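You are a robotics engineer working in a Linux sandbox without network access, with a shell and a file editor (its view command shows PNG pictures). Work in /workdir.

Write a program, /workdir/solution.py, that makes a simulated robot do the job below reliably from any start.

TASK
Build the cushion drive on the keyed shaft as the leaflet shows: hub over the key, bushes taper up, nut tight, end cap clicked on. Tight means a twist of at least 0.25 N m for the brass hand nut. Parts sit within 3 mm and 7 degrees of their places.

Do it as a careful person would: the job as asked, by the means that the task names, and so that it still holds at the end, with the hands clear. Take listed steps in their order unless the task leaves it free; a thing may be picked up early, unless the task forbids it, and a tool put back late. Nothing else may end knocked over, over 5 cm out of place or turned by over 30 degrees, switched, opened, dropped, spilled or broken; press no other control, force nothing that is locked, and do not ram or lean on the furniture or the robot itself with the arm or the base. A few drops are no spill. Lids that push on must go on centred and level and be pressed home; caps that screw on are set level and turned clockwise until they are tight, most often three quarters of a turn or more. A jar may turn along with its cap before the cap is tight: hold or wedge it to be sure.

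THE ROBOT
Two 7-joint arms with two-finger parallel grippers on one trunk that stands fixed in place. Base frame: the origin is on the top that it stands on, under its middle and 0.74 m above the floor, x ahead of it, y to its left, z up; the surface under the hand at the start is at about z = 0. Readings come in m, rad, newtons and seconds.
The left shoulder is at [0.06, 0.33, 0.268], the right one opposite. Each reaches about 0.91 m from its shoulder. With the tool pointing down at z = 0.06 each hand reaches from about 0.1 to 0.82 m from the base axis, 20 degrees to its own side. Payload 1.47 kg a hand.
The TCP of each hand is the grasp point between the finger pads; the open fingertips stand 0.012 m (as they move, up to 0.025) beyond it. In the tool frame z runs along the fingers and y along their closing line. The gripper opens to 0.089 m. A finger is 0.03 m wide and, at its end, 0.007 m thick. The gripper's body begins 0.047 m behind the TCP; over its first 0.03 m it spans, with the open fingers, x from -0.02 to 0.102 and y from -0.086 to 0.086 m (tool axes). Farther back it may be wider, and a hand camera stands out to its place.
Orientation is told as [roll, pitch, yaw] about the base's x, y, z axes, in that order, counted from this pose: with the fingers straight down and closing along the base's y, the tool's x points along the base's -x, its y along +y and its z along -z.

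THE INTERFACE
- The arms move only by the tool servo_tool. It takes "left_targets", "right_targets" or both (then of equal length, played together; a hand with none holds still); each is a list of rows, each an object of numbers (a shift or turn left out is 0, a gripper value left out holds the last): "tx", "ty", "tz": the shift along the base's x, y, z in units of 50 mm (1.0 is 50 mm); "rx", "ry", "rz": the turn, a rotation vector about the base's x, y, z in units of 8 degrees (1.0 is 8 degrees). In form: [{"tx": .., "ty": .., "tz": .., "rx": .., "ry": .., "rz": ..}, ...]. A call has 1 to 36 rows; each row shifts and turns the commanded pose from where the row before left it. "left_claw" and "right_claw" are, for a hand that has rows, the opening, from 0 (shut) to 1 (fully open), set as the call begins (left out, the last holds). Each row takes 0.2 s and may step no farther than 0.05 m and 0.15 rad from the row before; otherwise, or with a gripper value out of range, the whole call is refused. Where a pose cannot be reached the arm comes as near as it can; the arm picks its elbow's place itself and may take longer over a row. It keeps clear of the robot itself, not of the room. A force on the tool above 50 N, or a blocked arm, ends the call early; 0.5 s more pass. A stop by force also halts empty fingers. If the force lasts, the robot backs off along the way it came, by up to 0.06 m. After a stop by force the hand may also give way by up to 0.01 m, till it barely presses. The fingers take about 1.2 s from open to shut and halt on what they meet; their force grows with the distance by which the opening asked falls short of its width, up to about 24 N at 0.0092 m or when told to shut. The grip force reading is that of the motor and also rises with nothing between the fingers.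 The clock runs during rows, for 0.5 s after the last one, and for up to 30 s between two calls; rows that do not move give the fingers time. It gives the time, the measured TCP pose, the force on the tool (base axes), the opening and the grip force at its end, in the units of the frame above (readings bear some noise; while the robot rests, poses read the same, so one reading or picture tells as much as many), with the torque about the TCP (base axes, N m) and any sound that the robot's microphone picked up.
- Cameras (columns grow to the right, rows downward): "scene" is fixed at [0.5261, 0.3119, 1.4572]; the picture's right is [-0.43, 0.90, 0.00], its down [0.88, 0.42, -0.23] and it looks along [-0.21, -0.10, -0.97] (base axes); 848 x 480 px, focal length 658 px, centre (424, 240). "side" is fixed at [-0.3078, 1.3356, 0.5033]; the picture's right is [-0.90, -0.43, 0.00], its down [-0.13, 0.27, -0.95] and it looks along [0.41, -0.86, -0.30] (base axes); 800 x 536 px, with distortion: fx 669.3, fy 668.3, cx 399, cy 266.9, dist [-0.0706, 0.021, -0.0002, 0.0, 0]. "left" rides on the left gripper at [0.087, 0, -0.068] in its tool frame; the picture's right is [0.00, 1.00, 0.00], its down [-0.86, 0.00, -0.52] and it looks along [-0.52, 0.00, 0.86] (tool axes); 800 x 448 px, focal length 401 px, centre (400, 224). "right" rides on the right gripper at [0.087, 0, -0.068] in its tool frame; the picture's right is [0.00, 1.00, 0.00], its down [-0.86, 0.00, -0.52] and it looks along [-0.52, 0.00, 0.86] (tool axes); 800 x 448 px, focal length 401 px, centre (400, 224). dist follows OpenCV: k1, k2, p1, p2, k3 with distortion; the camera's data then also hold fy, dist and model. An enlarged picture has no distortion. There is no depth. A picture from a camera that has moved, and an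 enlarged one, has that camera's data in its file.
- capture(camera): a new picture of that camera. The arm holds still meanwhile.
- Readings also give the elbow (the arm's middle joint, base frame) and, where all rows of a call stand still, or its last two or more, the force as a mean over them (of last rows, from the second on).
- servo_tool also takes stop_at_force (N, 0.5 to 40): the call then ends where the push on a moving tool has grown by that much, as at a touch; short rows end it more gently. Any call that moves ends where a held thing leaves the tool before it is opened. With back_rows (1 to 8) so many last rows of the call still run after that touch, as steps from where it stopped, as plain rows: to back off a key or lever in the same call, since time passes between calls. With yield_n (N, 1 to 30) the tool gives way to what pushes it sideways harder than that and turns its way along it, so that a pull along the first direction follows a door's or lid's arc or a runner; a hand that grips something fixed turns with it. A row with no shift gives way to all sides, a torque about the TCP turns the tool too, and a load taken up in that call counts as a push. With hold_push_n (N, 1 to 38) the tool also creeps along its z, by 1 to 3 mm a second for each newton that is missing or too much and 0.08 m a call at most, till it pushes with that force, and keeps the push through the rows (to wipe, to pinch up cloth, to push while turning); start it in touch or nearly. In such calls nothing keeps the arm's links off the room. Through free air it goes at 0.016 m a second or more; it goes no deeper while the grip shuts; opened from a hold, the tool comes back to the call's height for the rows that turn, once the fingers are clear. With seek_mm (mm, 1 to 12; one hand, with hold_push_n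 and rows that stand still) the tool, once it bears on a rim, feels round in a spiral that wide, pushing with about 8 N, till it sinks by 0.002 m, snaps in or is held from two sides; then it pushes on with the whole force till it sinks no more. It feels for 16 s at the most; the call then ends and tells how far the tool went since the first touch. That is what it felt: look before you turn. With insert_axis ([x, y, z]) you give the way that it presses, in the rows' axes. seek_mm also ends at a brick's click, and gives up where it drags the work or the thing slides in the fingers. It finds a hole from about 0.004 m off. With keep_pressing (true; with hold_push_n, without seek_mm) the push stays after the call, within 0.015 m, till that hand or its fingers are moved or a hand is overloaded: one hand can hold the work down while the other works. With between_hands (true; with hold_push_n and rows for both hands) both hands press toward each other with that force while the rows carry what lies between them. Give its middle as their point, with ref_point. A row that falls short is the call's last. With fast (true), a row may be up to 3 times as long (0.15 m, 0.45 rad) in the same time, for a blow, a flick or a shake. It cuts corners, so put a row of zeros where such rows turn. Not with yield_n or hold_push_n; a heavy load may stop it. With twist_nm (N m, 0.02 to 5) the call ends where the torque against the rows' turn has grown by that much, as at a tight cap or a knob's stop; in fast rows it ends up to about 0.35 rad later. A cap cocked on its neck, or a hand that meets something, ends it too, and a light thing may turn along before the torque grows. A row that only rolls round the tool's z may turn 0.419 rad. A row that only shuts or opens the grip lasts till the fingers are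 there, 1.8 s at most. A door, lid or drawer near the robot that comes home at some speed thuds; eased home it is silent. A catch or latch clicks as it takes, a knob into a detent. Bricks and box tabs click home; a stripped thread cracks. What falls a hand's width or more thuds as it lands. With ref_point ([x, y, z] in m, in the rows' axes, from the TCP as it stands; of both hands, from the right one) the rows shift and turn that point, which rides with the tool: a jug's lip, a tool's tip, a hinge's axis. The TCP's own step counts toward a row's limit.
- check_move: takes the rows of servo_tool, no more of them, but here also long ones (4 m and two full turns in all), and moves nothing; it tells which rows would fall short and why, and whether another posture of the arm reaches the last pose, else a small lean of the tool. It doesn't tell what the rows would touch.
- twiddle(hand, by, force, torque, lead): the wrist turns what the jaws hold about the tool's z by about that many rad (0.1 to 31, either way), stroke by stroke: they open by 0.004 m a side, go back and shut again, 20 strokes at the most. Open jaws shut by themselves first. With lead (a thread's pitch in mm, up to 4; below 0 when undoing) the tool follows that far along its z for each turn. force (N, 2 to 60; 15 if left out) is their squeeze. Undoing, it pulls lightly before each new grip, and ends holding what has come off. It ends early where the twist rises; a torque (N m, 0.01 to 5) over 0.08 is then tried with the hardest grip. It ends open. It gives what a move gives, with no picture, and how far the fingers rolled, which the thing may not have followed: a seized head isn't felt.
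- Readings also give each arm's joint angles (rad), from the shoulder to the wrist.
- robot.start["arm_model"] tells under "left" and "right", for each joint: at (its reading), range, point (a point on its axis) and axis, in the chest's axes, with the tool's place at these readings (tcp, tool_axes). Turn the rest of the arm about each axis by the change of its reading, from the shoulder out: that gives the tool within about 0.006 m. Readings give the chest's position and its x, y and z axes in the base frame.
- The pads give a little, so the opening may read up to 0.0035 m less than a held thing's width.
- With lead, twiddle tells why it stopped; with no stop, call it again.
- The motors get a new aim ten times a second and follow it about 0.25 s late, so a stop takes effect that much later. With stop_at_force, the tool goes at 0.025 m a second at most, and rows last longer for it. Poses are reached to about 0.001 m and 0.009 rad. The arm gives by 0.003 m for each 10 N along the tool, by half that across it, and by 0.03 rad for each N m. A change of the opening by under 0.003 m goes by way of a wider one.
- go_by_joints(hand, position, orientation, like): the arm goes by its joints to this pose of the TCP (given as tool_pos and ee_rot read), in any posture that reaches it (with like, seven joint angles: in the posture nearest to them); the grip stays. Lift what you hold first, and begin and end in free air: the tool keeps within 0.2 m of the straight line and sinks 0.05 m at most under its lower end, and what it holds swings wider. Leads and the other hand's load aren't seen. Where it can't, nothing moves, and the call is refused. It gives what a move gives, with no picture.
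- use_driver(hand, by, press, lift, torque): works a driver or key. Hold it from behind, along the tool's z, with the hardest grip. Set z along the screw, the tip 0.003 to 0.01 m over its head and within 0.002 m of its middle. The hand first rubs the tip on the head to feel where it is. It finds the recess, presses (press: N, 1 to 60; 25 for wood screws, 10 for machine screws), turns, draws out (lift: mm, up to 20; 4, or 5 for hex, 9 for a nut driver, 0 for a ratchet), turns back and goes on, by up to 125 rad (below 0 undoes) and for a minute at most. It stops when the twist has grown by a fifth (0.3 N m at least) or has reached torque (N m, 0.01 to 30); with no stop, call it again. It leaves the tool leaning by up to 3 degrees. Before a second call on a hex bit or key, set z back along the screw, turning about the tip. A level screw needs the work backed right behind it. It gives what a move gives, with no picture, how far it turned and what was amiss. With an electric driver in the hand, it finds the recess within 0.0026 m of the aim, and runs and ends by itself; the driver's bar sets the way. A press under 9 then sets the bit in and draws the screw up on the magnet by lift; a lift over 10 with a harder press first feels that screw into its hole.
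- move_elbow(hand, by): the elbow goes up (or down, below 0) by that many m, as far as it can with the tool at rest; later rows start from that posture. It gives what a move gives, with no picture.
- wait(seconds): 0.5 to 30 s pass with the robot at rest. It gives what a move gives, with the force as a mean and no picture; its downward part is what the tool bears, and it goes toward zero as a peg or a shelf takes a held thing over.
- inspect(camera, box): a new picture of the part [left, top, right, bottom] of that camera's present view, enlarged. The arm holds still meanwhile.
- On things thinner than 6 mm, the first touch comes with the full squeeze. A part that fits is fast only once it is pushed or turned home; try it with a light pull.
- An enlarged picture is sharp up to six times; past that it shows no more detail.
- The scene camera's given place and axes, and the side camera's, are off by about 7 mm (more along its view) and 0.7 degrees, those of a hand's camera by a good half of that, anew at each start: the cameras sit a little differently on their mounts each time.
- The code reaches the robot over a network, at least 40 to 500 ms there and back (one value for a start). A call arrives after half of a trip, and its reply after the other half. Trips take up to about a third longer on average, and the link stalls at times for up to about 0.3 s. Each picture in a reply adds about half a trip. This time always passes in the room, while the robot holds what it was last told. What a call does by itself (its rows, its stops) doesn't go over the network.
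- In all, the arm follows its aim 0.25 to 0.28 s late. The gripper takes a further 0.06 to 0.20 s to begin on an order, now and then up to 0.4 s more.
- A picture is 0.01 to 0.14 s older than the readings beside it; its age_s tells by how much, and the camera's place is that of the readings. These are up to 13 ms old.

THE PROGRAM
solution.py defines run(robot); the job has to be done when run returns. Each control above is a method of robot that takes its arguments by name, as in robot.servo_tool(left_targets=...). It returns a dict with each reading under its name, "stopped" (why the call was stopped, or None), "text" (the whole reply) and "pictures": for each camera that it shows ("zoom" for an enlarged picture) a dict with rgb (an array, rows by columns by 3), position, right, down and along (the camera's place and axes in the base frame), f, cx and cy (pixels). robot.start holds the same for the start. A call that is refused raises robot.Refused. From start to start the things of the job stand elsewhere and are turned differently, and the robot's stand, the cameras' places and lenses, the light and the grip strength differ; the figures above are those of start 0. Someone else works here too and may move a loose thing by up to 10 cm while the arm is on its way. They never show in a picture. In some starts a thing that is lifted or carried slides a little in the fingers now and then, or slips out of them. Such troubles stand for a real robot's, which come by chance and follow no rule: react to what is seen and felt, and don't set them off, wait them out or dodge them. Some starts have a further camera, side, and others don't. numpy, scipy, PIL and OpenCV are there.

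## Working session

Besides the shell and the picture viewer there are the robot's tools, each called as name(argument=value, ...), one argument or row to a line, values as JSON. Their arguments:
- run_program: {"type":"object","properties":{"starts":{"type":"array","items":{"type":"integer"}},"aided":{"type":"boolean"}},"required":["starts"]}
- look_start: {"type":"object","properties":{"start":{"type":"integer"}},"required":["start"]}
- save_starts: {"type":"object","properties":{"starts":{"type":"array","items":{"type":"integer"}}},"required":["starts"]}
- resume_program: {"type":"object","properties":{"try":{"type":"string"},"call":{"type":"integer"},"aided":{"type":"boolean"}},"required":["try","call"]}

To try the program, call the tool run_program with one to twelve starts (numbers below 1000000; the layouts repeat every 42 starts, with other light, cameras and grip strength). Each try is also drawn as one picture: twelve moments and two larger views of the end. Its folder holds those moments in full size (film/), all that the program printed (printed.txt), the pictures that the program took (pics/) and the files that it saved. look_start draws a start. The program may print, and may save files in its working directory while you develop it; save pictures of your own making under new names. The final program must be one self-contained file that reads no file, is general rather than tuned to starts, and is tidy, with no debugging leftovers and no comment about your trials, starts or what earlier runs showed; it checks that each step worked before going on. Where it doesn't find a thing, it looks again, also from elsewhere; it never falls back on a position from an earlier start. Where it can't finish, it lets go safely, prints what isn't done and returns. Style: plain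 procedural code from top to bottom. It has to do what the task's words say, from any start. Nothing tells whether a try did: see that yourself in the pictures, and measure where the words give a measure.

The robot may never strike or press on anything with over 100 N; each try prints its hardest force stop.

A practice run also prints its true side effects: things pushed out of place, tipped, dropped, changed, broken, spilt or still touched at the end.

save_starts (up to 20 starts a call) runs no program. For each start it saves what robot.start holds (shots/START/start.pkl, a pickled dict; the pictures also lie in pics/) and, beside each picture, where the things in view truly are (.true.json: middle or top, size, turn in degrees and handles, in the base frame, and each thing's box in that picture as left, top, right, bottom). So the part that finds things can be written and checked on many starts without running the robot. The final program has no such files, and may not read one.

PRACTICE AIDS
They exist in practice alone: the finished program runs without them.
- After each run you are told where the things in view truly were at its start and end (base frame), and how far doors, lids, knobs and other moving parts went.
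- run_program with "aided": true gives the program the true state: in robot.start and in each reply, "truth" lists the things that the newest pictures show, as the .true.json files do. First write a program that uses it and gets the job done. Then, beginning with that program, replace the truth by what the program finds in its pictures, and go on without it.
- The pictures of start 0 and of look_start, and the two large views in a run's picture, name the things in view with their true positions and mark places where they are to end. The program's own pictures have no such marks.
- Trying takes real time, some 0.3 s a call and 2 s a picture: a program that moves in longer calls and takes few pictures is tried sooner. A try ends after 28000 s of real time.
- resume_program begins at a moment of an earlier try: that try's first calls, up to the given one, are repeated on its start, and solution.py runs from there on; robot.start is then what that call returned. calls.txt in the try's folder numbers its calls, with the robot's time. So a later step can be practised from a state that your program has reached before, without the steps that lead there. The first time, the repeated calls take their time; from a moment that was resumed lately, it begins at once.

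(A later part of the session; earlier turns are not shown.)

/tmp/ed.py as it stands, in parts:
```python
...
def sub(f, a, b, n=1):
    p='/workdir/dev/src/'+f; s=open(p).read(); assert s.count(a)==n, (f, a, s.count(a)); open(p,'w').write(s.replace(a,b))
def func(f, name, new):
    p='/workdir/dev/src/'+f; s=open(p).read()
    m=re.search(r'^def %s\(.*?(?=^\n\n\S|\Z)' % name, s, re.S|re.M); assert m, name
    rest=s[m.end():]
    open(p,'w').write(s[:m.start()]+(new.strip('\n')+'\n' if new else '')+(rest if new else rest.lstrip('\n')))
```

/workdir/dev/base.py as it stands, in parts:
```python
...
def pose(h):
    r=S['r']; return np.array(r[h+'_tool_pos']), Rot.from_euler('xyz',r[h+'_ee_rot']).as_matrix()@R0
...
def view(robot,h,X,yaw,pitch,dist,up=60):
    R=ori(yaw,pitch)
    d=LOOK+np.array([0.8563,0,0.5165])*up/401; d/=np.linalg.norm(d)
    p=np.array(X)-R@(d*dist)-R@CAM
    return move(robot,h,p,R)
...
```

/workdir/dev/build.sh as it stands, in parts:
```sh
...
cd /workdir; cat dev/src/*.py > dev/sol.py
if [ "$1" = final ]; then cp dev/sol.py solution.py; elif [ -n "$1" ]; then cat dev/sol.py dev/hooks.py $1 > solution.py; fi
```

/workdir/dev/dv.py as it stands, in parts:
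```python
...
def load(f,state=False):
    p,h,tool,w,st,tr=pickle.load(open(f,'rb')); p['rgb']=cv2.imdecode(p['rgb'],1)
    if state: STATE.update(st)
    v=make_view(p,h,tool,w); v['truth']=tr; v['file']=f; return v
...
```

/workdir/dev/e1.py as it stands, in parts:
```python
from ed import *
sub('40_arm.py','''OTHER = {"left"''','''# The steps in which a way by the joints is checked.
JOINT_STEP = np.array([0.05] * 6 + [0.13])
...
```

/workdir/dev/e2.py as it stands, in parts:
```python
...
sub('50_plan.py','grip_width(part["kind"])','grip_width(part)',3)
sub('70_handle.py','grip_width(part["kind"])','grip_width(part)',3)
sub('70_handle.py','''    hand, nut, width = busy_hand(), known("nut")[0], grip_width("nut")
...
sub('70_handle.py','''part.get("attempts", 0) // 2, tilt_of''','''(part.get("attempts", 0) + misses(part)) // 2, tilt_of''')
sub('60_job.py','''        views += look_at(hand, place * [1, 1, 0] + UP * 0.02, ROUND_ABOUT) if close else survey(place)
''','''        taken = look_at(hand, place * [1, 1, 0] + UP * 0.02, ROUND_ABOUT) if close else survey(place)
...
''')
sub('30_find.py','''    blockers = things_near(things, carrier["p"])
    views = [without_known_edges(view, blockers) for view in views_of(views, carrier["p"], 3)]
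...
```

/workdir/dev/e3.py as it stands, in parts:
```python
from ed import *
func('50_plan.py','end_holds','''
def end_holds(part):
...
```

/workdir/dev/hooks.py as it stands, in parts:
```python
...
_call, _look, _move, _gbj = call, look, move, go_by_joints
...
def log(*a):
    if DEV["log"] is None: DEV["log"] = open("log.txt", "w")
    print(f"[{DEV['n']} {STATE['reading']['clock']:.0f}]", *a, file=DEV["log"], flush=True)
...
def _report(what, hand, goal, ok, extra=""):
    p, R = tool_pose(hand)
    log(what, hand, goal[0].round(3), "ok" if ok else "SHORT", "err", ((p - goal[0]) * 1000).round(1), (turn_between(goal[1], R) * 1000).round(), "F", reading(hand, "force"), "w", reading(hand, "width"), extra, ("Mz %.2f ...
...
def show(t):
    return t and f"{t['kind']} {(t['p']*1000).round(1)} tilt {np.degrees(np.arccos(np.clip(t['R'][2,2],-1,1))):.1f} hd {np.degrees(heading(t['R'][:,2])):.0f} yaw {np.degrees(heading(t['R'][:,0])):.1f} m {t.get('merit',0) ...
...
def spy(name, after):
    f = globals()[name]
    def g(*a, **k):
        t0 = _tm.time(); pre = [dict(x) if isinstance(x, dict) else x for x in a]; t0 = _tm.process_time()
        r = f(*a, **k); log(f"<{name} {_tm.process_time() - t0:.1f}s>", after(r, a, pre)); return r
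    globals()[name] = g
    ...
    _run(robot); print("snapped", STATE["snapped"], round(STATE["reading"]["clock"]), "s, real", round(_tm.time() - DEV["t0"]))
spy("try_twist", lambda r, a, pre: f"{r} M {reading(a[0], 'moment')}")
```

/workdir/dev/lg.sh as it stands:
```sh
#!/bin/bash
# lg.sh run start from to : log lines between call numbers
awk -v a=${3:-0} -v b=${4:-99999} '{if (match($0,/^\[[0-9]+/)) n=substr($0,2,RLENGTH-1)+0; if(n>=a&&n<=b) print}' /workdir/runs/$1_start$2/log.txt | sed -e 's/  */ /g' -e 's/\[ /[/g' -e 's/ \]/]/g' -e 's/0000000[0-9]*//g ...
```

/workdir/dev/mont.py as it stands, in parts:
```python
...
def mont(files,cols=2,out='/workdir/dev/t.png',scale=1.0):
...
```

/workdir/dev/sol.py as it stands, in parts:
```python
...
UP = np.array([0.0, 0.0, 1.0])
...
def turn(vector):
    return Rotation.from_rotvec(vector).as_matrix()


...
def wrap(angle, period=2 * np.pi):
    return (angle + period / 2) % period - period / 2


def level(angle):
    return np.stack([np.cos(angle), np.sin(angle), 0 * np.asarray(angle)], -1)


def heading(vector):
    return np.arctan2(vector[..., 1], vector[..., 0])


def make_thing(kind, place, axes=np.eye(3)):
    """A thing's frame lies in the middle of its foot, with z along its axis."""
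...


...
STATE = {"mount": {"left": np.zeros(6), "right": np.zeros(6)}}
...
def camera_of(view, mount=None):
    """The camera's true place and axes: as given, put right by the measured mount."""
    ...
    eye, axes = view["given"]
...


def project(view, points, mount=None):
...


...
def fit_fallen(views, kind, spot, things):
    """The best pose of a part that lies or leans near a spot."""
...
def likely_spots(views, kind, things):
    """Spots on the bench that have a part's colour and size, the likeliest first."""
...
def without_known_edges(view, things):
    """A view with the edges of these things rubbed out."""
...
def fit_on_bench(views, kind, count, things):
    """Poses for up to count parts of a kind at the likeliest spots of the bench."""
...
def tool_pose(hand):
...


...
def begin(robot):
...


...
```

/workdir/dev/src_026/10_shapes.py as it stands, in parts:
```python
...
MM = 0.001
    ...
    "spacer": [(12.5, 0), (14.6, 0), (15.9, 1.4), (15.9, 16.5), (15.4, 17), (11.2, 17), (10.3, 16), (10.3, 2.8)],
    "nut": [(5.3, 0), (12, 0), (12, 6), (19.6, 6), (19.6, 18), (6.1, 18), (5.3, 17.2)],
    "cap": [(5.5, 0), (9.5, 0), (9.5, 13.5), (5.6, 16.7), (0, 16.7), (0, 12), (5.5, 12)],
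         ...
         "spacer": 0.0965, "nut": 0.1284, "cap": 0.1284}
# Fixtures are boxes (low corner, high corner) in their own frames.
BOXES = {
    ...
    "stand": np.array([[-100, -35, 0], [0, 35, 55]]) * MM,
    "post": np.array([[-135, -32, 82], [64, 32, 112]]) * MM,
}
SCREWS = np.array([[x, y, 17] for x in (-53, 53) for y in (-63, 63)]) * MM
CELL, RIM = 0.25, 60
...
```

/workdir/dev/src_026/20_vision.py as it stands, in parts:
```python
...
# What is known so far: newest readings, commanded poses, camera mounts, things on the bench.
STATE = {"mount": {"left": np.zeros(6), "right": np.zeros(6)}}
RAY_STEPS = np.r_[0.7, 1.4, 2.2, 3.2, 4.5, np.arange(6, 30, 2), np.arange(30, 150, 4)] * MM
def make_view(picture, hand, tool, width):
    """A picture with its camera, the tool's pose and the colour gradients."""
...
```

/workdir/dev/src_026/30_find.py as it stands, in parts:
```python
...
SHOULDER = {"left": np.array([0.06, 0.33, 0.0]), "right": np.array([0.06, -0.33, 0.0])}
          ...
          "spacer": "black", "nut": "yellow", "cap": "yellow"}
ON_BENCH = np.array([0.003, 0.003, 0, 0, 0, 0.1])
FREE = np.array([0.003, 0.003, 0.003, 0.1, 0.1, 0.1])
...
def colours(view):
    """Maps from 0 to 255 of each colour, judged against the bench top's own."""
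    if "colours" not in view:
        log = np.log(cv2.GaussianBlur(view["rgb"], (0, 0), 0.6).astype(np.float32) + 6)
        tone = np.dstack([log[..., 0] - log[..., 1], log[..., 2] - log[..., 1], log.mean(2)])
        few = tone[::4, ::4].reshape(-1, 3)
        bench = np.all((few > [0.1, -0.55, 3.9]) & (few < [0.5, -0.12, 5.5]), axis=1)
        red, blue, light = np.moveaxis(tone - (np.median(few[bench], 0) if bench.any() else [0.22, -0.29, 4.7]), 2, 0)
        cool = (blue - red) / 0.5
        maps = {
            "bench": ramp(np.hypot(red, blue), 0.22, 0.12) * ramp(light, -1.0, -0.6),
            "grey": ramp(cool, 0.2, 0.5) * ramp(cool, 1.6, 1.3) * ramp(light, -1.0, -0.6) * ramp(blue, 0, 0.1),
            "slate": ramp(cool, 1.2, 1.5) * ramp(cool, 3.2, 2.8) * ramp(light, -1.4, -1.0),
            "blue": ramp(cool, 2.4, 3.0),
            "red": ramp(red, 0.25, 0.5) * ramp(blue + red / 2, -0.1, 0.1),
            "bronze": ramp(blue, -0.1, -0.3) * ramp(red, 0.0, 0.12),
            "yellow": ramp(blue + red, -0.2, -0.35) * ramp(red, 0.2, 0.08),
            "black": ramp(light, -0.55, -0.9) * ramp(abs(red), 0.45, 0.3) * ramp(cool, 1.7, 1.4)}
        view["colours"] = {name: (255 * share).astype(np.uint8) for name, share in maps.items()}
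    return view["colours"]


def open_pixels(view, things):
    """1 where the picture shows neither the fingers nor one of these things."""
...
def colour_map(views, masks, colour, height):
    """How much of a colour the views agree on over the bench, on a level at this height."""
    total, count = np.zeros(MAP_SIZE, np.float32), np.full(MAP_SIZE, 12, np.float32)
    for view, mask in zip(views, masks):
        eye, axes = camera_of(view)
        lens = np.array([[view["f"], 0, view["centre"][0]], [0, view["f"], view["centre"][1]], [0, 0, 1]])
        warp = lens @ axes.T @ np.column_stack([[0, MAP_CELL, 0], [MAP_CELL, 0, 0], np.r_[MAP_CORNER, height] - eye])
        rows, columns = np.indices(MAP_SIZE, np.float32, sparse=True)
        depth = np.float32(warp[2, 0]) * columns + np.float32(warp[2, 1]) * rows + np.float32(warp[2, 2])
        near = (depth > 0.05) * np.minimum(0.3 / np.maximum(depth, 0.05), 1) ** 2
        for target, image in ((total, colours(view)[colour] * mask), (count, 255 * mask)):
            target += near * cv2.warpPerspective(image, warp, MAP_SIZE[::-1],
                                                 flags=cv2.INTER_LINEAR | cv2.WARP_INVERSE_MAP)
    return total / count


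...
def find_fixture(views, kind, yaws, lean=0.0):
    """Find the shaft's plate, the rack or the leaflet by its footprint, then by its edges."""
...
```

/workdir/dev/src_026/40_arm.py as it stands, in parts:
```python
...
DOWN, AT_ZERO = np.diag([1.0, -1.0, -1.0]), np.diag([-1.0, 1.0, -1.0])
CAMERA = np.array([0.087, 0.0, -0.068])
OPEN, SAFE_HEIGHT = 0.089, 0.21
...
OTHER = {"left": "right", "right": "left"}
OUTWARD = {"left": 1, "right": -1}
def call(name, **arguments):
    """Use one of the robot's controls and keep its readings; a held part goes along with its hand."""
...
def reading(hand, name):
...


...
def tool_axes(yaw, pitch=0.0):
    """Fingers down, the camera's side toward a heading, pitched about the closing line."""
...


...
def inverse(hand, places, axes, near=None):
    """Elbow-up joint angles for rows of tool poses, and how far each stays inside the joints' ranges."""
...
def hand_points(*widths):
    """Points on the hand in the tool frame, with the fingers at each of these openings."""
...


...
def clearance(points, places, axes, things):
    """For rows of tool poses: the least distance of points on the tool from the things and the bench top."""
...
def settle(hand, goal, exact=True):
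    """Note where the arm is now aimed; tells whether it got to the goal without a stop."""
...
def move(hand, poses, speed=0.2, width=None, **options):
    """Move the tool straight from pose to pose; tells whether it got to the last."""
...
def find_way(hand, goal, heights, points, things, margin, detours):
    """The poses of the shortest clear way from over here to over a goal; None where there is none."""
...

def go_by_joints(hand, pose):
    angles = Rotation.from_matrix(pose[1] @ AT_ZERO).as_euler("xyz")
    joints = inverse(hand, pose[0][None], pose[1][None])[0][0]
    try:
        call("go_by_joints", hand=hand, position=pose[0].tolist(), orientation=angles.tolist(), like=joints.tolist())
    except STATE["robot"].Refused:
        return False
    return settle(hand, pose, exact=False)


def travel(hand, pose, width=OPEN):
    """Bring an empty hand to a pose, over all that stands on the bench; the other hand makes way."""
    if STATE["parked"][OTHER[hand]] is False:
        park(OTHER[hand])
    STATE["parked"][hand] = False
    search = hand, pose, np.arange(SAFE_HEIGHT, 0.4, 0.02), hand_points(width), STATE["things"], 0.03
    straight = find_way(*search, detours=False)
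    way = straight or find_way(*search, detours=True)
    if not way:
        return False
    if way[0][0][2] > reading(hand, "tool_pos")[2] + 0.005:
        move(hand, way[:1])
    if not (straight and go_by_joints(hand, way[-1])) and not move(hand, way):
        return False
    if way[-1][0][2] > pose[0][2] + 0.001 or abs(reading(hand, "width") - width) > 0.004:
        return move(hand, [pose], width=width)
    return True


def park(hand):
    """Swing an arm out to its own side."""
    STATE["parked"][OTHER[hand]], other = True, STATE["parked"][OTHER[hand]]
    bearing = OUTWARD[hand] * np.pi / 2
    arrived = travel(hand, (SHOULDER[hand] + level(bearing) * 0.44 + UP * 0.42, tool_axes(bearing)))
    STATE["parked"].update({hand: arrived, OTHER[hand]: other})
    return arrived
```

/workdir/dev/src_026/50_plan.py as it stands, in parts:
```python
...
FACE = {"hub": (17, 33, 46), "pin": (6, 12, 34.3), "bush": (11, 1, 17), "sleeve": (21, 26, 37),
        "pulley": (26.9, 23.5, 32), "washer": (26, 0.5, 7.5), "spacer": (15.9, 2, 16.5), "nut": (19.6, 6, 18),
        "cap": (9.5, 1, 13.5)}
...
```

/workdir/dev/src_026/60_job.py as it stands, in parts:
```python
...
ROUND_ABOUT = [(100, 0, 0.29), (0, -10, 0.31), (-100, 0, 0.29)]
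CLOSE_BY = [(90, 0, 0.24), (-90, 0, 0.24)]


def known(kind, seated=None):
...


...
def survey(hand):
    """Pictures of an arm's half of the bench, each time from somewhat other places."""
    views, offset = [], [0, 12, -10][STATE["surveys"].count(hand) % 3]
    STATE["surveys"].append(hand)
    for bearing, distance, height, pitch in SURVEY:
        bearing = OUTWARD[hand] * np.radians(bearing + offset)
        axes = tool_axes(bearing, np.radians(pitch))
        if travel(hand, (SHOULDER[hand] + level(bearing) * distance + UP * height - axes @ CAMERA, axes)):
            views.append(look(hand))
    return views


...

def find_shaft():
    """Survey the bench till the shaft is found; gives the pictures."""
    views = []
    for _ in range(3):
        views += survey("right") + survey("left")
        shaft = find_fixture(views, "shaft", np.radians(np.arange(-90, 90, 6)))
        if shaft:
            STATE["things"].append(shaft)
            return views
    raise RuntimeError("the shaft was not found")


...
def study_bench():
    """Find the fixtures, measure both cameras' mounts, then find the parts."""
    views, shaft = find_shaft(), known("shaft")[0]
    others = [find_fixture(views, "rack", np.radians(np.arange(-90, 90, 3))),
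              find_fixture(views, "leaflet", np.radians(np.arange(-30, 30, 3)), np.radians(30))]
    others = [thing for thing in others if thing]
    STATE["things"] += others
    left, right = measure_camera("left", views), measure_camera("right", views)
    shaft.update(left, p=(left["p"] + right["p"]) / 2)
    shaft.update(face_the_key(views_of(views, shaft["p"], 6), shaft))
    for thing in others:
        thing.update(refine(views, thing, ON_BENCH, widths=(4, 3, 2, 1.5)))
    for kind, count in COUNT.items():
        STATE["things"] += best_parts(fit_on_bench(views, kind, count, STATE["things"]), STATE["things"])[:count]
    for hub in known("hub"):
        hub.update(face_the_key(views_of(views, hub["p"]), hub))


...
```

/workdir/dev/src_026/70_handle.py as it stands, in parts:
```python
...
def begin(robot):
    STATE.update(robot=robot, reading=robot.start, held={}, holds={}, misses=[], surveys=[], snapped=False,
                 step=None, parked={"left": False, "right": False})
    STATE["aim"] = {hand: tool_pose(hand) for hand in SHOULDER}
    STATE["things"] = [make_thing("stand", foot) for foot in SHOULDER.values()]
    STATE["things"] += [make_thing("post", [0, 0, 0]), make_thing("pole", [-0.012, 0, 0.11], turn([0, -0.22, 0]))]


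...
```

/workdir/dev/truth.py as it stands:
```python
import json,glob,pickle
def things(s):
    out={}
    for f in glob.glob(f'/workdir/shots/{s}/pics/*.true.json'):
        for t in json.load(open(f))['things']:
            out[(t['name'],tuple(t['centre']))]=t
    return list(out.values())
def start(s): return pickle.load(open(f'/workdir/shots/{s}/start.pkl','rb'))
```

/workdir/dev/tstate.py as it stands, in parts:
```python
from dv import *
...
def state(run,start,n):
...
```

View /workdir/dev/t.png

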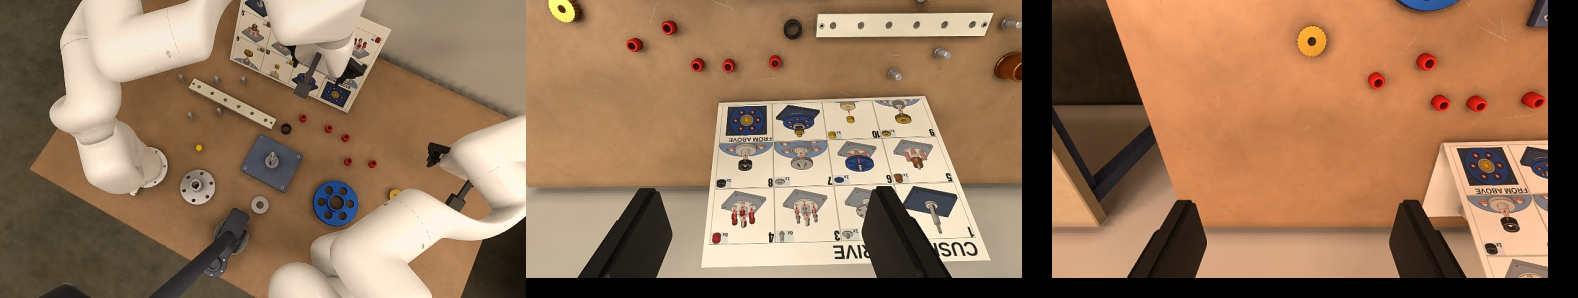

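```bash
cd /workdir/dev; cp -r src src_027
cat > e4.py <<'E'
from ed import *
sub('10_shapes.py','"nut": [(5.3, 0), (12, 0), (12, 6), (19.6, 6), (19.6, 18), (6.1, 18), (5.3, 17.2)],',
 '"nut": [(5.9, 0), (13.6, 0), (14, 4.2), (19.8, 4.2), (19.8, 16.4), (5.7, 16.4), (5.1, 15.8), (5.1, 0.8)],')
sub('10_shapes.py','''    "post": np.array([[-135, -32, 82], [64, 32, 112]]) * MM,
''','''    "post": np.array([[-135, -32, 82], [64, 32, 112]]) * MM,
    "wall": np.array([[460, -1500, 0], [800, 1500, 1500]]) * MM,
''')
sub('10_shapes.py','# Fixtures are boxes (low corner, high corner) in their own frames.','# Fixtures are boxes (low corner, high corner) in their own frames; the wall\'s frame is at the shaft.')
sub('50_plan.py','"nut": (19.6, 6, 18),','"nut": (19.6, 4.2, 16.4),')
sub('20_vision.py','STATE = {"mount": {"left": np.zeros(6), "right": np.zeros(6)}}','STATE = {"mount": {camera: np.zeros(6) for camera in ("left", "right", "scene")}}')
sub('30_find.py','near = (depth > 0.05) * np.minimum(0.3 / np.maximum(depth, 0.05), 1) ** 2','near = (depth > 0.05) * np.minimum(view["f"] / 1340 / np.maximum(depth, 0.05), 1) ** 2')
E
python3 e4.py; ./build.sh; cat > t28.py <<'E'
from tstate import *
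d=truth.start(28); begin(types.SimpleNamespace(start=d))
v=make_view(d['pictures']['scene'],'scene',tool_pose('left'),.089)
m=colour_map([v],[open_pixels(v,[])],'slate',.016); print(m.max())
f=find_fixture([v],'shaft',np.radians(np.arange(-90,90,6))); print(show(f))
mont([cv2.cvtColor(colours(v)[k],cv2.COLOR_GRAY2BGR) for k in ('slate','grey','bench')],3,scale=.6)
E
python3 t28.py
```

```text
0.7812621
None
```

View /workdir/dev/t.png

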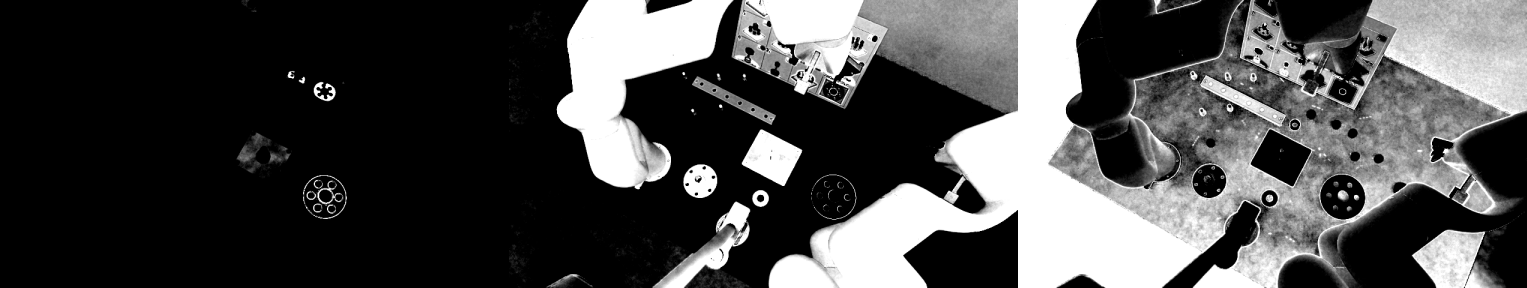

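```bash
cd /workdir/dev; cat > tref.py <<'E'
from tstate import *
R=[]
for s in range(42):
    d=truth.start(s); out=[]
    for cam in ('left','right','scene'):
        rgb=d['pictures'][cam]['rgb']; log=np.log(cv2.GaussianBlur(rgb,(0,0),.6).astype(np.float32)+6)
        few=np.dstack([log[...,0]-log[...,1],log[...,2]-log[...,1],log.mean(2)])[::4,::4].reshape(-1,3)
        old=np.median(few[np.all((few>[.1,-.55,3.9])&(few<[.5,-.12,5.5]),axis=1)],0)
        f=few[np.all((few>[.05,-.65,3.9])&(few<[.6,-.08,5.5]),axis=1)]; w=f[:,0]-f[:,1]
        new=np.median(f[w>np.percentile(w,85)-.15],0); R.append(np.r_[s,old,new])
        if abs(new-old)[:2].max()>.02: print(s,cam,old,new)
R=np.array(R); print(R.min(0),R.max(0))
E
python3 tref.py
```

```text
3 scene [ 0.2582 -0.2976  4.4793] [ 0.2733 -0.3292  4.523 ]
6 scene [ 0.2733 -0.3499  4.5088] [ 0.2853 -0.3795  4.5596]
28 scene [ 0.1728 -0.3202  4.5937] [ 0.3137 -0.4055  4.6035]
[ 0.      0.1335 -0.429   4.199   0.1335 -0.449   4.198 ] [41.      0.4236 -0.163   4.9867  0.4353 -0.1615  4.9849]
```

```bash
cd /workdir/dev; grep -h -B1 -A1 "gbj.*SHORT" ../runs/02[017]*/log.txt | grep -v "^--" | awk '/gbj.*SHORT/{ if (prev !~ /REFUSED|passed its limit/) print prev "\n" $0} {prev=$0}' | cut -c1-220 | head; cat > e5.py <<'E'
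from ed import *
sub('30_find.py','''        bench = np.all((few > [0.1, -0.55, 3.9]) & (few < [0.5, -0.12, 5.5]), axis=1)
        red, blue, light = np.moveaxis(tone - (np.median(few[bench], 0) if bench.any() else [0.22, -0.29, 4.7]), 2, 0)
''','''        warm = np.vstack([few[np.all((few > [0.05, -0.65, 3.9]) & (few < [0.6, -0.08, 5.5]), axis=1)], WOOD])
        warmth = warm[:, 0] - warm[:, 1]
        red, blue, light = np.moveaxis(tone - np.median(warm[warmth > np.percentile(warmth, 85) - 0.15], 0), 2, 0)
''')
sub('30_find.py','''ON_BENCH = np''','''# The tone of the bench top in white light: logarithms of red and blue over green, and of the brightness.
WOOD = np.float32([0.22, -0.29, 4.7])
ON_BENCH = np''')
func('40_arm.py','look','''
def look(camera):
    """A picture from a camera, once the arms have come to rest."""
    call("wait", seconds=0.5)
    picture, hand = call("capture", camera=camera)["pictures"][camera], "right" if camera == "right" else "left"
    return make_view(picture, camera, tool_pose(hand), reading(hand, "width"))
''')
func('40_arm.py','go_by_joints','''
def go_by_joints(hand, way):
    """Swing to the end of a way by the joints; where the robot refuses that, the servo follows the way."""
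    place, axes = way[-1]
    angles = Rotation.from_matrix(axes @ AT_ZERO).as_euler("xyz")
    joints = inverse(hand, place[None], axes[None])[0][0]
    try:
        call("go_by_joints", hand=hand, position=place.tolist(), orientation=angles.tolist(), like=joints.tolist())
    except STATE["robot"].Refused:
        return move(hand, way)
    return settle(hand, way[-1], exact=False)
''')
func('40_arm.py','travel','''
def travel(hand, pose, width=OPEN):
    """Bring an empty hand to a pose, over all that stands on the bench; the other hand makes way."""
    points, things = hand_points(width), STATE["things"]
    if (clearance(points, pose[0][None], pose[1][None], things)[0] < 0
            or any(np.linalg.norm(pose[0] - place) < 0.05 for place in STATE["barred"][hand])):
        return False
    search = hand, pose, np.arange(SAFE_HEIGHT, 0.4, 0.02), points, things, 0.03
    straight = find_way(*search, detours=False)
    way = straight or find_way(*search, detours=True)
    if not way:
        return False
    if STATE["parked"][OTHER[hand]] is False:
        park(OTHER[hand])
    STATE["parked"][hand] = False
    if way[0][0][2] > reading(hand, "tool_pos")[2] + 0.005:
        move(hand, way[:1])
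    if not (go_by_joints if straight else move)(hand, way):
        if STATE["reading"]["stopped"]:
            STATE["barred"][hand].append(pose[0])
        return False
    if way[-1][0][2] > pose[0][2] + 0.001 or abs(reading(hand, "width") - width) > 0.004:
        return move(hand, [pose], width=width)
    return True
''')
func('40_arm.py','park','''
def park(hand):
    """Swing an arm out to its own side, as far as there is room."""
    STATE["parked"][OTHER[hand]], other = True, STATE["parked"][OTHER[hand]]
    bearings = OUTWARD[hand] * np.radians([90, 60, 30, 0, -30])
    arrived = any(travel(hand, (SHOULDER[hand] + level(bearing) * distance + UP * 0.42, tool_axes(bearing)))
                  for bearing, distance in zip(bearings, (0.44, 0.3, 0.25, 0.24, 0.24)))
    STATE["parked"].update({hand: arrived, OTHER[hand]: other})
    return arrived
''')
sub('60_job.py','''        if travel(hand, (SHOULDER[hand] + level(bearing) * distance + UP * height - axes @ CAMERA, axes)):
            views.append(look(hand))
''','''        place = SHOULDER[hand] + UP * height - axes @ CAMERA
        if any(travel(hand, (place + level(bearing) * distance * share, axes)) for share in (1, 0.8, 0.6)):
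            views.append(look(hand))
''')
func('60_job.py','find_shaft','''
def note_wall(shaft):
    """The plate lies square on the bench, and the room's wall stands behind it."""
    wall = make_thing("wall", shaft["p"], turn(UP * wrap(heading(shaft["R"][:, 0]), np.pi)))
    STATE["things"] = [thing for thing in STATE["things"] if thing["kind"] != "wall"] + [wall]


def find_wall():
    """Before an arm swings out, look for the plate; if need be the hands tip back under their wrists for it."""
    for _ in range(3):
        found = [find_fixture([look(camera)], "shaft", PLATE_YAWS) for camera in STATE["mount"]]
        found = [shaft for shaft in found if shaft and shaft["merit"] > 0.15]
        if found:
            return note_wall(max(found, key=lambda shaft: shaft["merit"]))
        for hand in SHOULDER:
            place, axes = tool_pose(hand)
            tipped = turn([0, 0.2, 0]) @ axes
            move(hand, [(place + 0.27 * (tipped - axes)[:, 2], tipped)])


def find_shaft():
    """Survey the bench till the shaft is found; gives the pictures."""
    views = []
    for _ in range(3):
        views += survey("right") + survey("left")
        shaft = find_fixture(views, "shaft", PLATE_YAWS)
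        if shaft:
            STATE["things"].append(shaft)
            note_wall(shaft)
            return views
    raise RuntimeError("the shaft was not found")
''')
sub('60_job.py','''CLOSE_BY = [(90, 0, 0.24), (-90, 0, 0.24)]
''','''CLOSE_BY = [(90, 0, 0.24), (-90, 0, 0.24)]
PLATE_YAWS = np.radians(np.arange(-90, 90, 6))
''')
sub('60_job.py','''    views, shaft = find_shaft(), known("shaft")[0]
    others = [find_fixture(views, "rack", np.radians(np.arange(-90, 90, 3))),
              find_fixture(views, "leaflet", np.radians(np.arange(-30, 30, 3)), np.radians(30))]
''','''    find_wall()
    views, shaft, square = find_shaft(), known("shaft")[0], heading(known("wall")[0]["R"][:, 0])
    others = [find_fixture(views, "rack", np.radians(np.arange(-90, 90, 3))),
              find_fixture(views, "leaflet", square + np.radians(np.arange(-30, 30, 3)), np.radians(30))]
''')
sub('70_handle.py','''                 step=None, parked={"left": False, "right": False})''','''                 step=None, parked={"left": False, "right": False}, barred={"left": [], "right": []})''')
E
python3 e5.py; ./build.sh; python3 - <<'E'
import re
s=open('hooks.py').read()
s=s.replace('''def go_by_joints(hand, pose):
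    ok = _gbj(hand, pose); _report("gbj", hand, pose, ok); return ok''','''def go_by_joints(hand, way):
    ok = _gbj(hand, way); _report("gbj", hand, way[-1], ok); return ok''')
s=s.replace('spy("try_twist"','spy("note_wall", lambda r, a, pre: show(a[0]))\nspy("try_twist"')
open('hooks.py','w').write(s)
E
cat > tstart.py <<'E'
from tstate import *
for s in map(int,sys.argv[1:]) if len(sys.argv)>1 else range(42):
    d=truth.start(s); begin(types.SimpleNamespace(start=d)); out=[]
    for cam in ('left','right','scene'):
        hand=cam if cam!='scene' else 'left'
        f=find_fixture([make_view(d['pictures'][cam],cam,tool_pose(hand),reading(hand,'width'))],'shaft',PLATE_YAWS)
        if f: out.append((round(f['merit'],2),cam[0],(f['p'][:2]*1000).round().astype(int).tolist(),round(np.degrees(wrap(heading(f['R'][:,0]),np.pi)))))
    print(s,*[' '.join(map(str,o))+' |' for o in sorted(out)[::-1]],flush=True)
E
(python3 tstart.py $(seq 0 20) > /tmp/a.txt & python3 tstart.py $(seq 21 41) > /tmp/b.txt; wait); cat /tmp/a.txt /tmp/b.txt
```

```text
[1 2]     go_by_joints stopped: stopped (left hand): the arm was blocked [('the left wrist leant on something, up to 91 N', ''), ('stops so far', 1)]
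[1 2] gbj left [0.06 0.77 0.42] SHORT err [ 422.  -510.2  -10.1] [ 110.  160. 2336.] F [-0.1  0.6  0.1] w 0.0889  
[63 86]     go_by_joints stopped: stopped (left hand): the arm was blocked [('the left forearm leant on something, up to 27 N', ''), ('stops so far', '23, the hardest at 64 N')]
[63 86] gbj left [0.06 0.77 0.42] SHORT err [ 342.5 -610.9 -210.4] [-262.  822. -471.] F [-0.9 -0.8  1.3] w 0.0887  
[170 310]     go_by_joints stopped: stopped (left hand): the arm was blocked [('the left forearm leant on something, up to 39 N', ''), ('stops so far', '30, the hardest at 67 N')]
[170 310] gbj left [0.06 0.77 0.42] SHORT err [ 337.  -567.4 -142.2] [-138.  680. -168.] F [ 1.  -0.4  0.2] w 0.0316  
[271 455]     go_by_joints stopped: stopped (left hand): the arm was blocked (hand on something outside) [('the left wrist leant on something, up to 92 N', ''), ('hardest press of base, trunk or arm so far', '69 N'), ('s
[271 455] gbj left [0.06 0.77 0.42] SHORT err [ 327.5 -554.5 -198.2] [-461.  431. -856.] F [-1.4  0.   0.8] w 0.032  
[437 743]     go_by_joints stopped: stopped (left hand): the arm was blocked [('the left wrist leant on something, up to 119 N', ''), ('hardest press of base, trunk or arm so far', '69 N'), ('stops so far', '46, the hard
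[437 743] gbj left [0.06 0.77 0.42] SHORT err [ 320.3 -562.7 -155.5] [ -836.  -206. -2534.] F [ 1.3  0.9 -0.3] w 0.0887  
0 0.27 l [301, 150] 0 | 0.26 r [299, 148] 0 |
1 0.39 s [294, 60] 0 | 0.3 l [299, 53] 0 | 0.23 r [306, 47] 0 |
2 0.41 l [296, -46] 0 | 0.29 s [288, -59] 1 | 0.29 r [302, -59] 0 |
3 0.48 l [298, 153] 0 | 0.31 s [303, 148] 0 |
4 0.36 l [297, -255] 0 | 0.28 s [308, -240] 0 | 0.26 r [301, -248] 0 |
5 0.3 s [253, 1] 0 |
6 0.39 s [302, -8] 0 | 0.24 r [299, 2] 0 | 0.17 l [294, 5] 0 |
7 0.42 s [303, -66] -1 | 0.28 r [298, -47] 0 | 0.27 l [296, -47] 0 |
8 0.36 r [306, 246] 0 | 0.25 s [293, 234] 0 | 0.25 l [302, 248] 0 |
9 0.42 s [303, 13] 0 | 0.24 l [301, 6] 0 |
10 0.35 r [314, -177] 45 | 0.34 s [332, -192] 44 |
11 0.38 s [296, -45] 0 | 0.31 r [300, -58] 0 | 0.28 l [301, -51] 0 |
12 0.4 s [308, 143] 0 | 0.22 l [297, 146] 0 | 0.2 r [301, 144] 0 |
13 0.39 s [250, 106] 0 |
14 0.37 s [301, 41] 0 | 0.28 l [295, 41] 0 | 0.25 r [297, 53] 0 |
15 0.38 s [312, 53] 0 | 0.23 l [301, 46] 0 |
16 0.38 s [290, 247] 1 | 0.26 l [289, 264] 0 | 0.19 r [300, 257] 0 |
17 0.32 s [296, 42] 0 | 0.28 l [301, 54] 0 | 0.25 r [299, 46] 0 |
18 0.26 l [297, 55] 0 | 0.25 r [298, 50] 0 |
19 0.31 s [282, 45] 0 | 0.23 r [302, 55] 0 |
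20 0.41 s [249, 106] -1 | 0.29 l [249, 100] 0 |
21 0.37 s [242, 190] 1 | 0.21 l [250, 199] 0 |
22 0.45 r [301, -44] 0 | 0.29 s [305, -47] -1 |
23 0.34 s [287, -47] 0 |
24 0.39 l [303, 250] 0 | 0.34 s [301, 254] 0 | 0.23 r [300, 251] 0 |
25 0.33 s [268, -47] 1 | 0.21 r [302, -55] 1 |
26 0.36 s [280, -254] 0 | 0.31 r [303, -243] -1 | 0.2 l [302, -245] 0 |
27 0.42 r [300, 57] 0 | 0.39 s [286, 46] 0 | 0.28 l [300, 45] 0 |
28 0.37 s [252, 0] 0 | 0.11 l [789, 374] 87 |
29 0.32 s [242, 92] 0 |
30 0.32 s [321, 43] 0 | 0.31 l [300, 50] 0 | 0.25 r [303, 52] 0 |
31 0.4 s [296, -40] 0 | 0.28 l [298, -43] 0 |
32 0.39 s [314, -51] -1 | 0.3 r [304, -48] 0 | 0.24 l [295, -47] 0 |
33 0.4 s [305, 51] -1 | 0.27 l [299, 51] 0 |
34 0.38 s [296, 163] 0 |
35 0.37 s [306, 46] 0 | 0.26 l [299, 48] 0 | 0.24 r [299, 54] 0 |
36 0.38 s [303, 92] 0 | 0.23 l [301, 105] 0 |
37 0.3 l [305, 53] 0 | 0.24 r [306, 45] 0 |
38 0.38 s [309, 51] 0 | 0.29 r [301, 52] 0 | 0.27 l [296, 48] 0 |
39 0.31 s [295, 262] 0 | 0.25 l [300, 259] 0 |
40 0.38 l [299, 49] 0 | 0.29 s [299, 55] 1 | 0.22 r [300, 52] 0 |
41 0.42 s [292, 53] -1 | 0.27 l [303, 45] 0 | 0.2 r [300, 51] 0 |
```

```bash
cd /workdir/dev; W=250 ./lg.sh 027 97 211 262 | grep -v "gbj\|look"; ls ../runs/027_start97/v02[1-5]*
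```

```text
[211 361] move left [0.37 0.101 0.097] ok err [0. -0.7 -0.2] [-1. 7. -1.] F [0.3 0.3 0.1] w 0.012 {'speed': 0.1} 
[211 361] <plan_put 0.1s> lean 0 seat [0.2498 0.1422 0.0283]
[212 364] servo_tool stopped: stopped in row 9 (left hand): the held thing left the tool []
[212 364] move left [0.25 0.142 0.1] SHORT err [73.6 18.9 -14.8] [3. -4. 98.] F [0.1 -0.6 -0.8] w 0.0 {'speed': 0.15} 
[213 366] move left [0.323 0.161 0.085] ok err [0.2 -0.4 -0.8] [0. 0. 0.] F [0.4 -0.4 -0.2] w 0.0321 {'width': np.float64(0.032)} 
[214 367] move left [0.323 0.161 0.16] ok err [0.8 -0.3 -0.6] [-1. 1. 2.] F [-0.3 0.6 0.] w 0.0321 {'speed': 0.1} 
[215 368] move left [0.324 0.161 0.21] ok err [1.1 -0.1 -0.7] [0. 0. -2.] F [-0.4 -0.1 -0.5] w 0.0321 
[217 371] move left [0.331 0.18 0.221] ok err [-0.3 -0.3 -0.5] [-4. 2. 3.] F [0.7 0.3 0.4] w 0.0889 {'width': 0.089} 
[225 381] <sightings_on_things 8.1s> ['pin [335.7 135.2 18.9] tilt 82.3 hd -157 yaw -155.5 m 0.34None', 'pin [366.8 451.3 26.3] tilt 106.4 hd -100 yaw 77.2 m 0.28None', 'pin [326.6 96.7 42.2] tilt 79.9 hd 179 yaw 177.2 m 0.27None']
[225 381] <find_again 17.1s> ['pin [437.1 -125.2 0.] tilt 0.0 hd 126 yaw -0.0 m 0.53', 'pin [339.2 116.5 10.3] tilt 97.0 hd 117 yaw -62.5 m 0.39']
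[225 381] CHECKPOINT pin
[225 381] <choose_plan 9.7s> pin left cost 5.43 open 0.050 lean 45 pick [0.3439 0.1385 0.0355] to pin [342.4 -20. 10.3] tilt 97.0 hd 0 yaw 180.0 m 0.00
[227 413] move left [0.389 0.159 0.085] ok err [-0.8 -0.4 -0.2] [-2. 3. 1.] F [-0.3 0.1 0.4] w 0.0486 {'width': 0.0495} 
[229 414] <inspect_part 0.1s> True pin [337.2 115.2 10.3] tilt 97.0 hd 114 yaw -65.6 m 0.50 moved [-2. -1.3 -0.] | true off [-1.9 -1.2 -0.1] tilt 97 yaw -141.0
[231 416] move left [0.356 0.142 0.05] ok err [-0.9 -0.5 -0.6] [1. 7. -1.] F [0.1 0.1 0.6] w 0.0486 {'speed': 0.1} 
[232 418] move left [0.343 0.137 0.036] ok err [-0.9 -0.6 -0.6] [-0. 5. -0.] F [0.2 -0.2 0.1] w 0.0486 {'saf': 7} 
[233 418] move left [0.344 0.137 0.036] ok err [-0.6 -1. -0.1] [-0. 5. 2.] F [0.2 0.7 -1.2] w 0.0486 {'saf': 7} 
[234 420] move left [0.344 0.137 0.036] ok err [-0.3 -1. -0.2] [0. 4. -0.] F [0.8 0.5 0.] w 0.0041 {'width': 0} 
[235 422] move left [0.344 0.137 0.036] ok err [-0.4 -1.1 -0.2] [0. 4. -2.] F [-0.3 0.6 0.] w 0.0491 {'width': 0.0495} 
[236 424] move left [0.388 0.155 0.086] ok err [-1.2 -0.1 -0.3] [0. 4. -0.] F [1.2 -0.3 -0.4] w 0.0491 {'speed': 0.1} 
[237 425] move left [0.387 0.155 0.21] ok err [-1.8 -0.7 0.8] [1. -2. -0.] F [-0.6 0.5 -0.6] w 0.0491 
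[239 429] move left [0.347 0.133 0.221] ok err [-0.5 0.5 0.] [-3. -5. -1.] F [0.4 -0.9 -0.7] w 0.0888 {'width': 0.089} 
[247 439] <sightings_on_things 10.1s> ['pin [333.4 145.7 19.8] tilt 84.2 hd -161 yaw -159.4 m 0.31None', 'pin [324.8 145.6 25.7] tilt 96.7 hd 17 yaw -165.0 m 0.26None']
[256 471] <sightings_on_things 8.8s> []
../runs/027_start97/v0219.pkl
../runs/027_start97/v0222.pkl
../runs/027_start97/v0225.pkl
../runs/027_start97/v0229.pkl
../runs/027_start97/v0241.pkl
../runs/027_start97/v0244.pkl
../runs/027_start97/v0247.pkl
../runs/027_start97/v0250.pkl
../runs/027_start97/v0253.pkl
../runs/027_start97/v0256.pkl
../runs/027_start97/v0259.pkl
```

```bash
cd /workdir/dev; cat > t97.py <<'E'
from tstate import *
ims=[]
for n in (219,222,225,229,241,244,247,250):
    v=load(f'/workdir/runs/027_start97/v{n:04d}.pkl',True)
    tr=[x for x in v['truth'] or [] if 'pin' in x['name'] and np.linalg.norm(np.array(x['centre'][:2])-[.335,.135])<.04]
    print(n,[(x['centre'],x['tilt'],x['yaw']) for x in tr])
    p=np.array([.335,.135,.01]); q=project(v,p); h=int(.05*v['f']/np.linalg.norm(camera_of(v)[0]-p))
    ims.append(cv2.resize(cv2.getRectSubPix(v['rgb'][:,:,::-1].copy(),(2*h,2*h),tuple(map(float,q))),(380,380),interpolation=cv2.INTER_CUBIC))
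mont(ims,4,scale=1)
E
python3 t97.py
```

```text
219 [([0.328, 0.13, 0.008], 97, -141.0)]
222 [([0.328, 0.13, 0.008], 97, -141.0)]
225 [([0.328, 0.13, 0.008], 97, -141.0)]
229 [([0.328, 0.13, 0.008], 97, -141.0)]
241 [([0.326, 0.138, 0.008], 97, -150.0)]
244 [([0.326, 0.138, 0.008], 97, -150.0)]
247 [([0.326, 0.138, 0.008], 97, -150.0)]
250 [([0.326, 0.138, 0.008], 97, -150.0)]
```

View /workdir/dev/t.png

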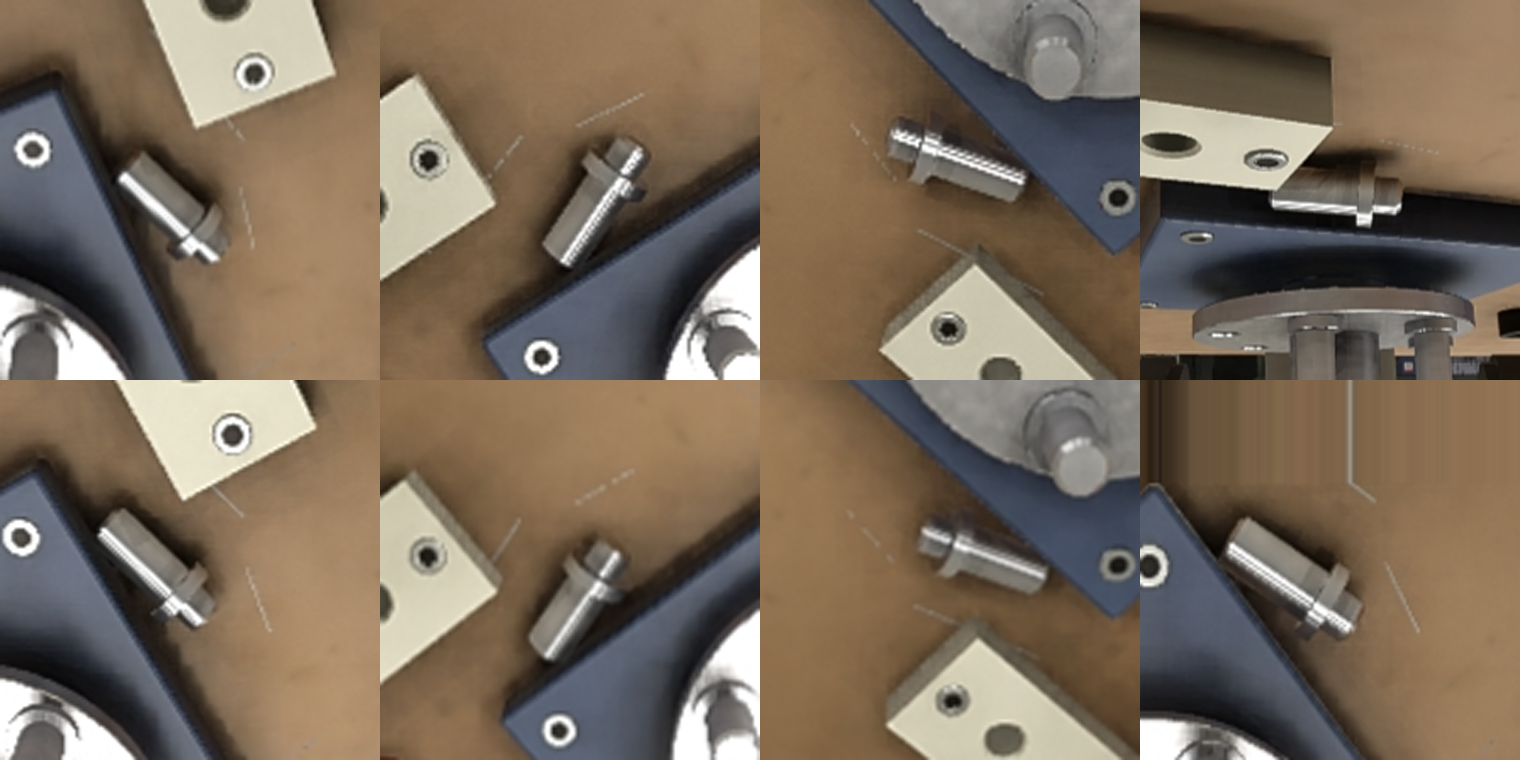

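```bash
cd /workdir/dev; cat tfind.py; cat > t97b.py <<'E'
from tstate import *
state('027',97,247); things=STATE['things']
raw=[load(f'/workdir/runs/027_start97/v{n:04d}.pkl') for n in (241,244,247)]
views=[without_known_edges(v,things) for v in raw]
spots=likely_spots(views,'pin',things); print([(s[:2]*1000).round().tolist() for s in spots[:14]])
for p in fit_on_bench(views,'pin',6-len(known('pin')),things): print(show(p))
sp=np.array([.326,.138,0])
print('at truth',show(fit_fallen(views,'pin',sp,things)),show(fit_fallen(raw,'pin',sp,things)))
masks=[open_pixels(v,things) for v in views]
ims=[]
for v,m in zip(views,masks):
    p=np.array([.335,.135,.01]); q=project(v,p); h=int(.05*v['f']/np.linalg.norm(camera_of(v)[0]-p))
    im=np.dstack([colours(v)['grey'],colours(v)['bench'],255-255*m])
    ims.append(cv2.resize(cv2.getRectSubPix(im,(2*h,2*h),tuple(map(float,q))),(380,380),interpolation=cv2.INTER_CUBIC))
mont(ims,3,scale=1)
E
python3 t97b.py
```

```text
"""replay find_again on saved views"""
from tstate import *
import sol,re
def cases(runs):
    for r in runs:
        for d in sorted(glob.glob(f'/workdir/runs/{r}_start*')):
            if not glob.glob(d+'/log.txt'): continue
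            looks=[]
            for l in open(d+'/log.txt'):
                m=re.match(r'\[(\d+) ',l)
                if not m: continue
                if '] look ' in l: looks.append(int(m[1]))
                elif '<find_again' in l: yield r,d.split('start')[1],looks,l; looks=[]
                elif '] <' in l and 'sightings_on' not in l or 'CHECKPOINT' in l: looks=[]
class Out(Exception): pass
for r,s,looks,l in cases(sys.argv[1].split(',')):
    if not looks or len(sys.argv)>2 and s not in sys.argv[2:]: continue
    state(r,s,looks[0]); 
    STATE.update(pickle.load(open(f'/workdir/runs/{r}_start{s}/v{looks[0]:04d}.pkl','rb'))[4])
    V=[load(f'/workdir/runs/{r}_start{s}/v{n:04d}.pkl') for n in looks]; truthl=V[-1]['truth'] or []
    kinds=[k for k in COUNT if len(known(k))<COUNT[k]]
    if not kinds or not STATE['misses']: continue
    kind=kinds[0]; n0=len(STATE['things']); used=[0]
    def take(n):
        if used[0]>=len(V): raise Out
        used[0]+=n; return V[used[0]-n:used[0]]
    sol.look_at=lambda *a: take(3); sol.survey=lambda *a: take(7)
    t0=time.process_time()
    try: sol.find_again(kind,STATE['misses'][-1])
    except Out: pass
    new=STATE['things'][n0:]; off=''
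    if new:
        c=[x for v in V for x in v['truth'] or [] if NAME.get(x['name'])==kind]
        if c: off=round(min(np.linalg.norm(x['centre']-middle(new[0])) for x in c)*1000,1)
    old=re.findall(r"'([^']*)'",l); old=re.sub(r' +',' ',old[-1]) if old else None
    print(r,s,looks[0],f'{used[0]}/{len(V)}',f'{time.process_time()-t0:.0f}s',re.sub(r' +',' ',str(new and show(new[0]))),new and new[0].get('seated'),'err',off,'| old m',old and old.split()[-1],flush=True)
[[288.0, 668.0], [290.0, 712.0], [-88.0, 24.0], [-102.0, 32.0], [330.0, 134.0], [200.0, 38.0], [-54.0, 60.0], [-56.0, 36.0], [196.0, 36.0], [-106.0, 104.0], [-90.0, 102.0], [328.0, 136.0], [254.0, 34.0], [232.0, 158.0]]
pin [283.7 669.9   0. ] tilt 0.0 hd 106 yaw -0.0 m 0.03
pin [296.7 716.2   0. ] tilt 0.0 hd -30 yaw -0.0 m 0.00
pin [-81.5  18.    0. ] tilt 0.0 hd -50 yaw 0.0 m 0.08
pin [-112.    40.5    0. ] tilt 0.0 hd 17 yaw -0.0 m 0.18
pin [332.5 130.9   0. ] tilt 0.0 hd 178 yaw 0.0 m 0.27
pin [194.4  36.3   8.6] tilt 0.0 hd 123 yaw -0.0 m 0.07
pin [-55.9  52.8   0. ] tilt 0.0 hd -157 yaw 0.0 m 0.09
pin [295.5 693.1  10.3] tilt 97.0 hd -90 yaw 89.9 m 0.00
pin [270.1 704.9  10.3] tilt 97.0 hd 29 yaw -151.4 m 0.02
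pin [-105.    11.6   10.3] tilt 97.0 hd 15 yaw -164.7 m 0.08
pin [-108.2   55.5   10.3] tilt 97.0 hd -92 yaw 88.2 m 0.21
pin [332.5 121.5  10.3] tilt 97.0 hd 109 yaw -71.0 m 0.42
pin [187.7  32.5  15.9] tilt 117.9 hd -5 yaw 163.7 m 0.21
at truth pin [332.5 121.5  10.3] tilt 97.0 hd 109 yaw -71.0 m 0.42 pin [332.5 121.5  10.3] tilt 97.0 hd 109 yaw -71.0 m 0.42
```

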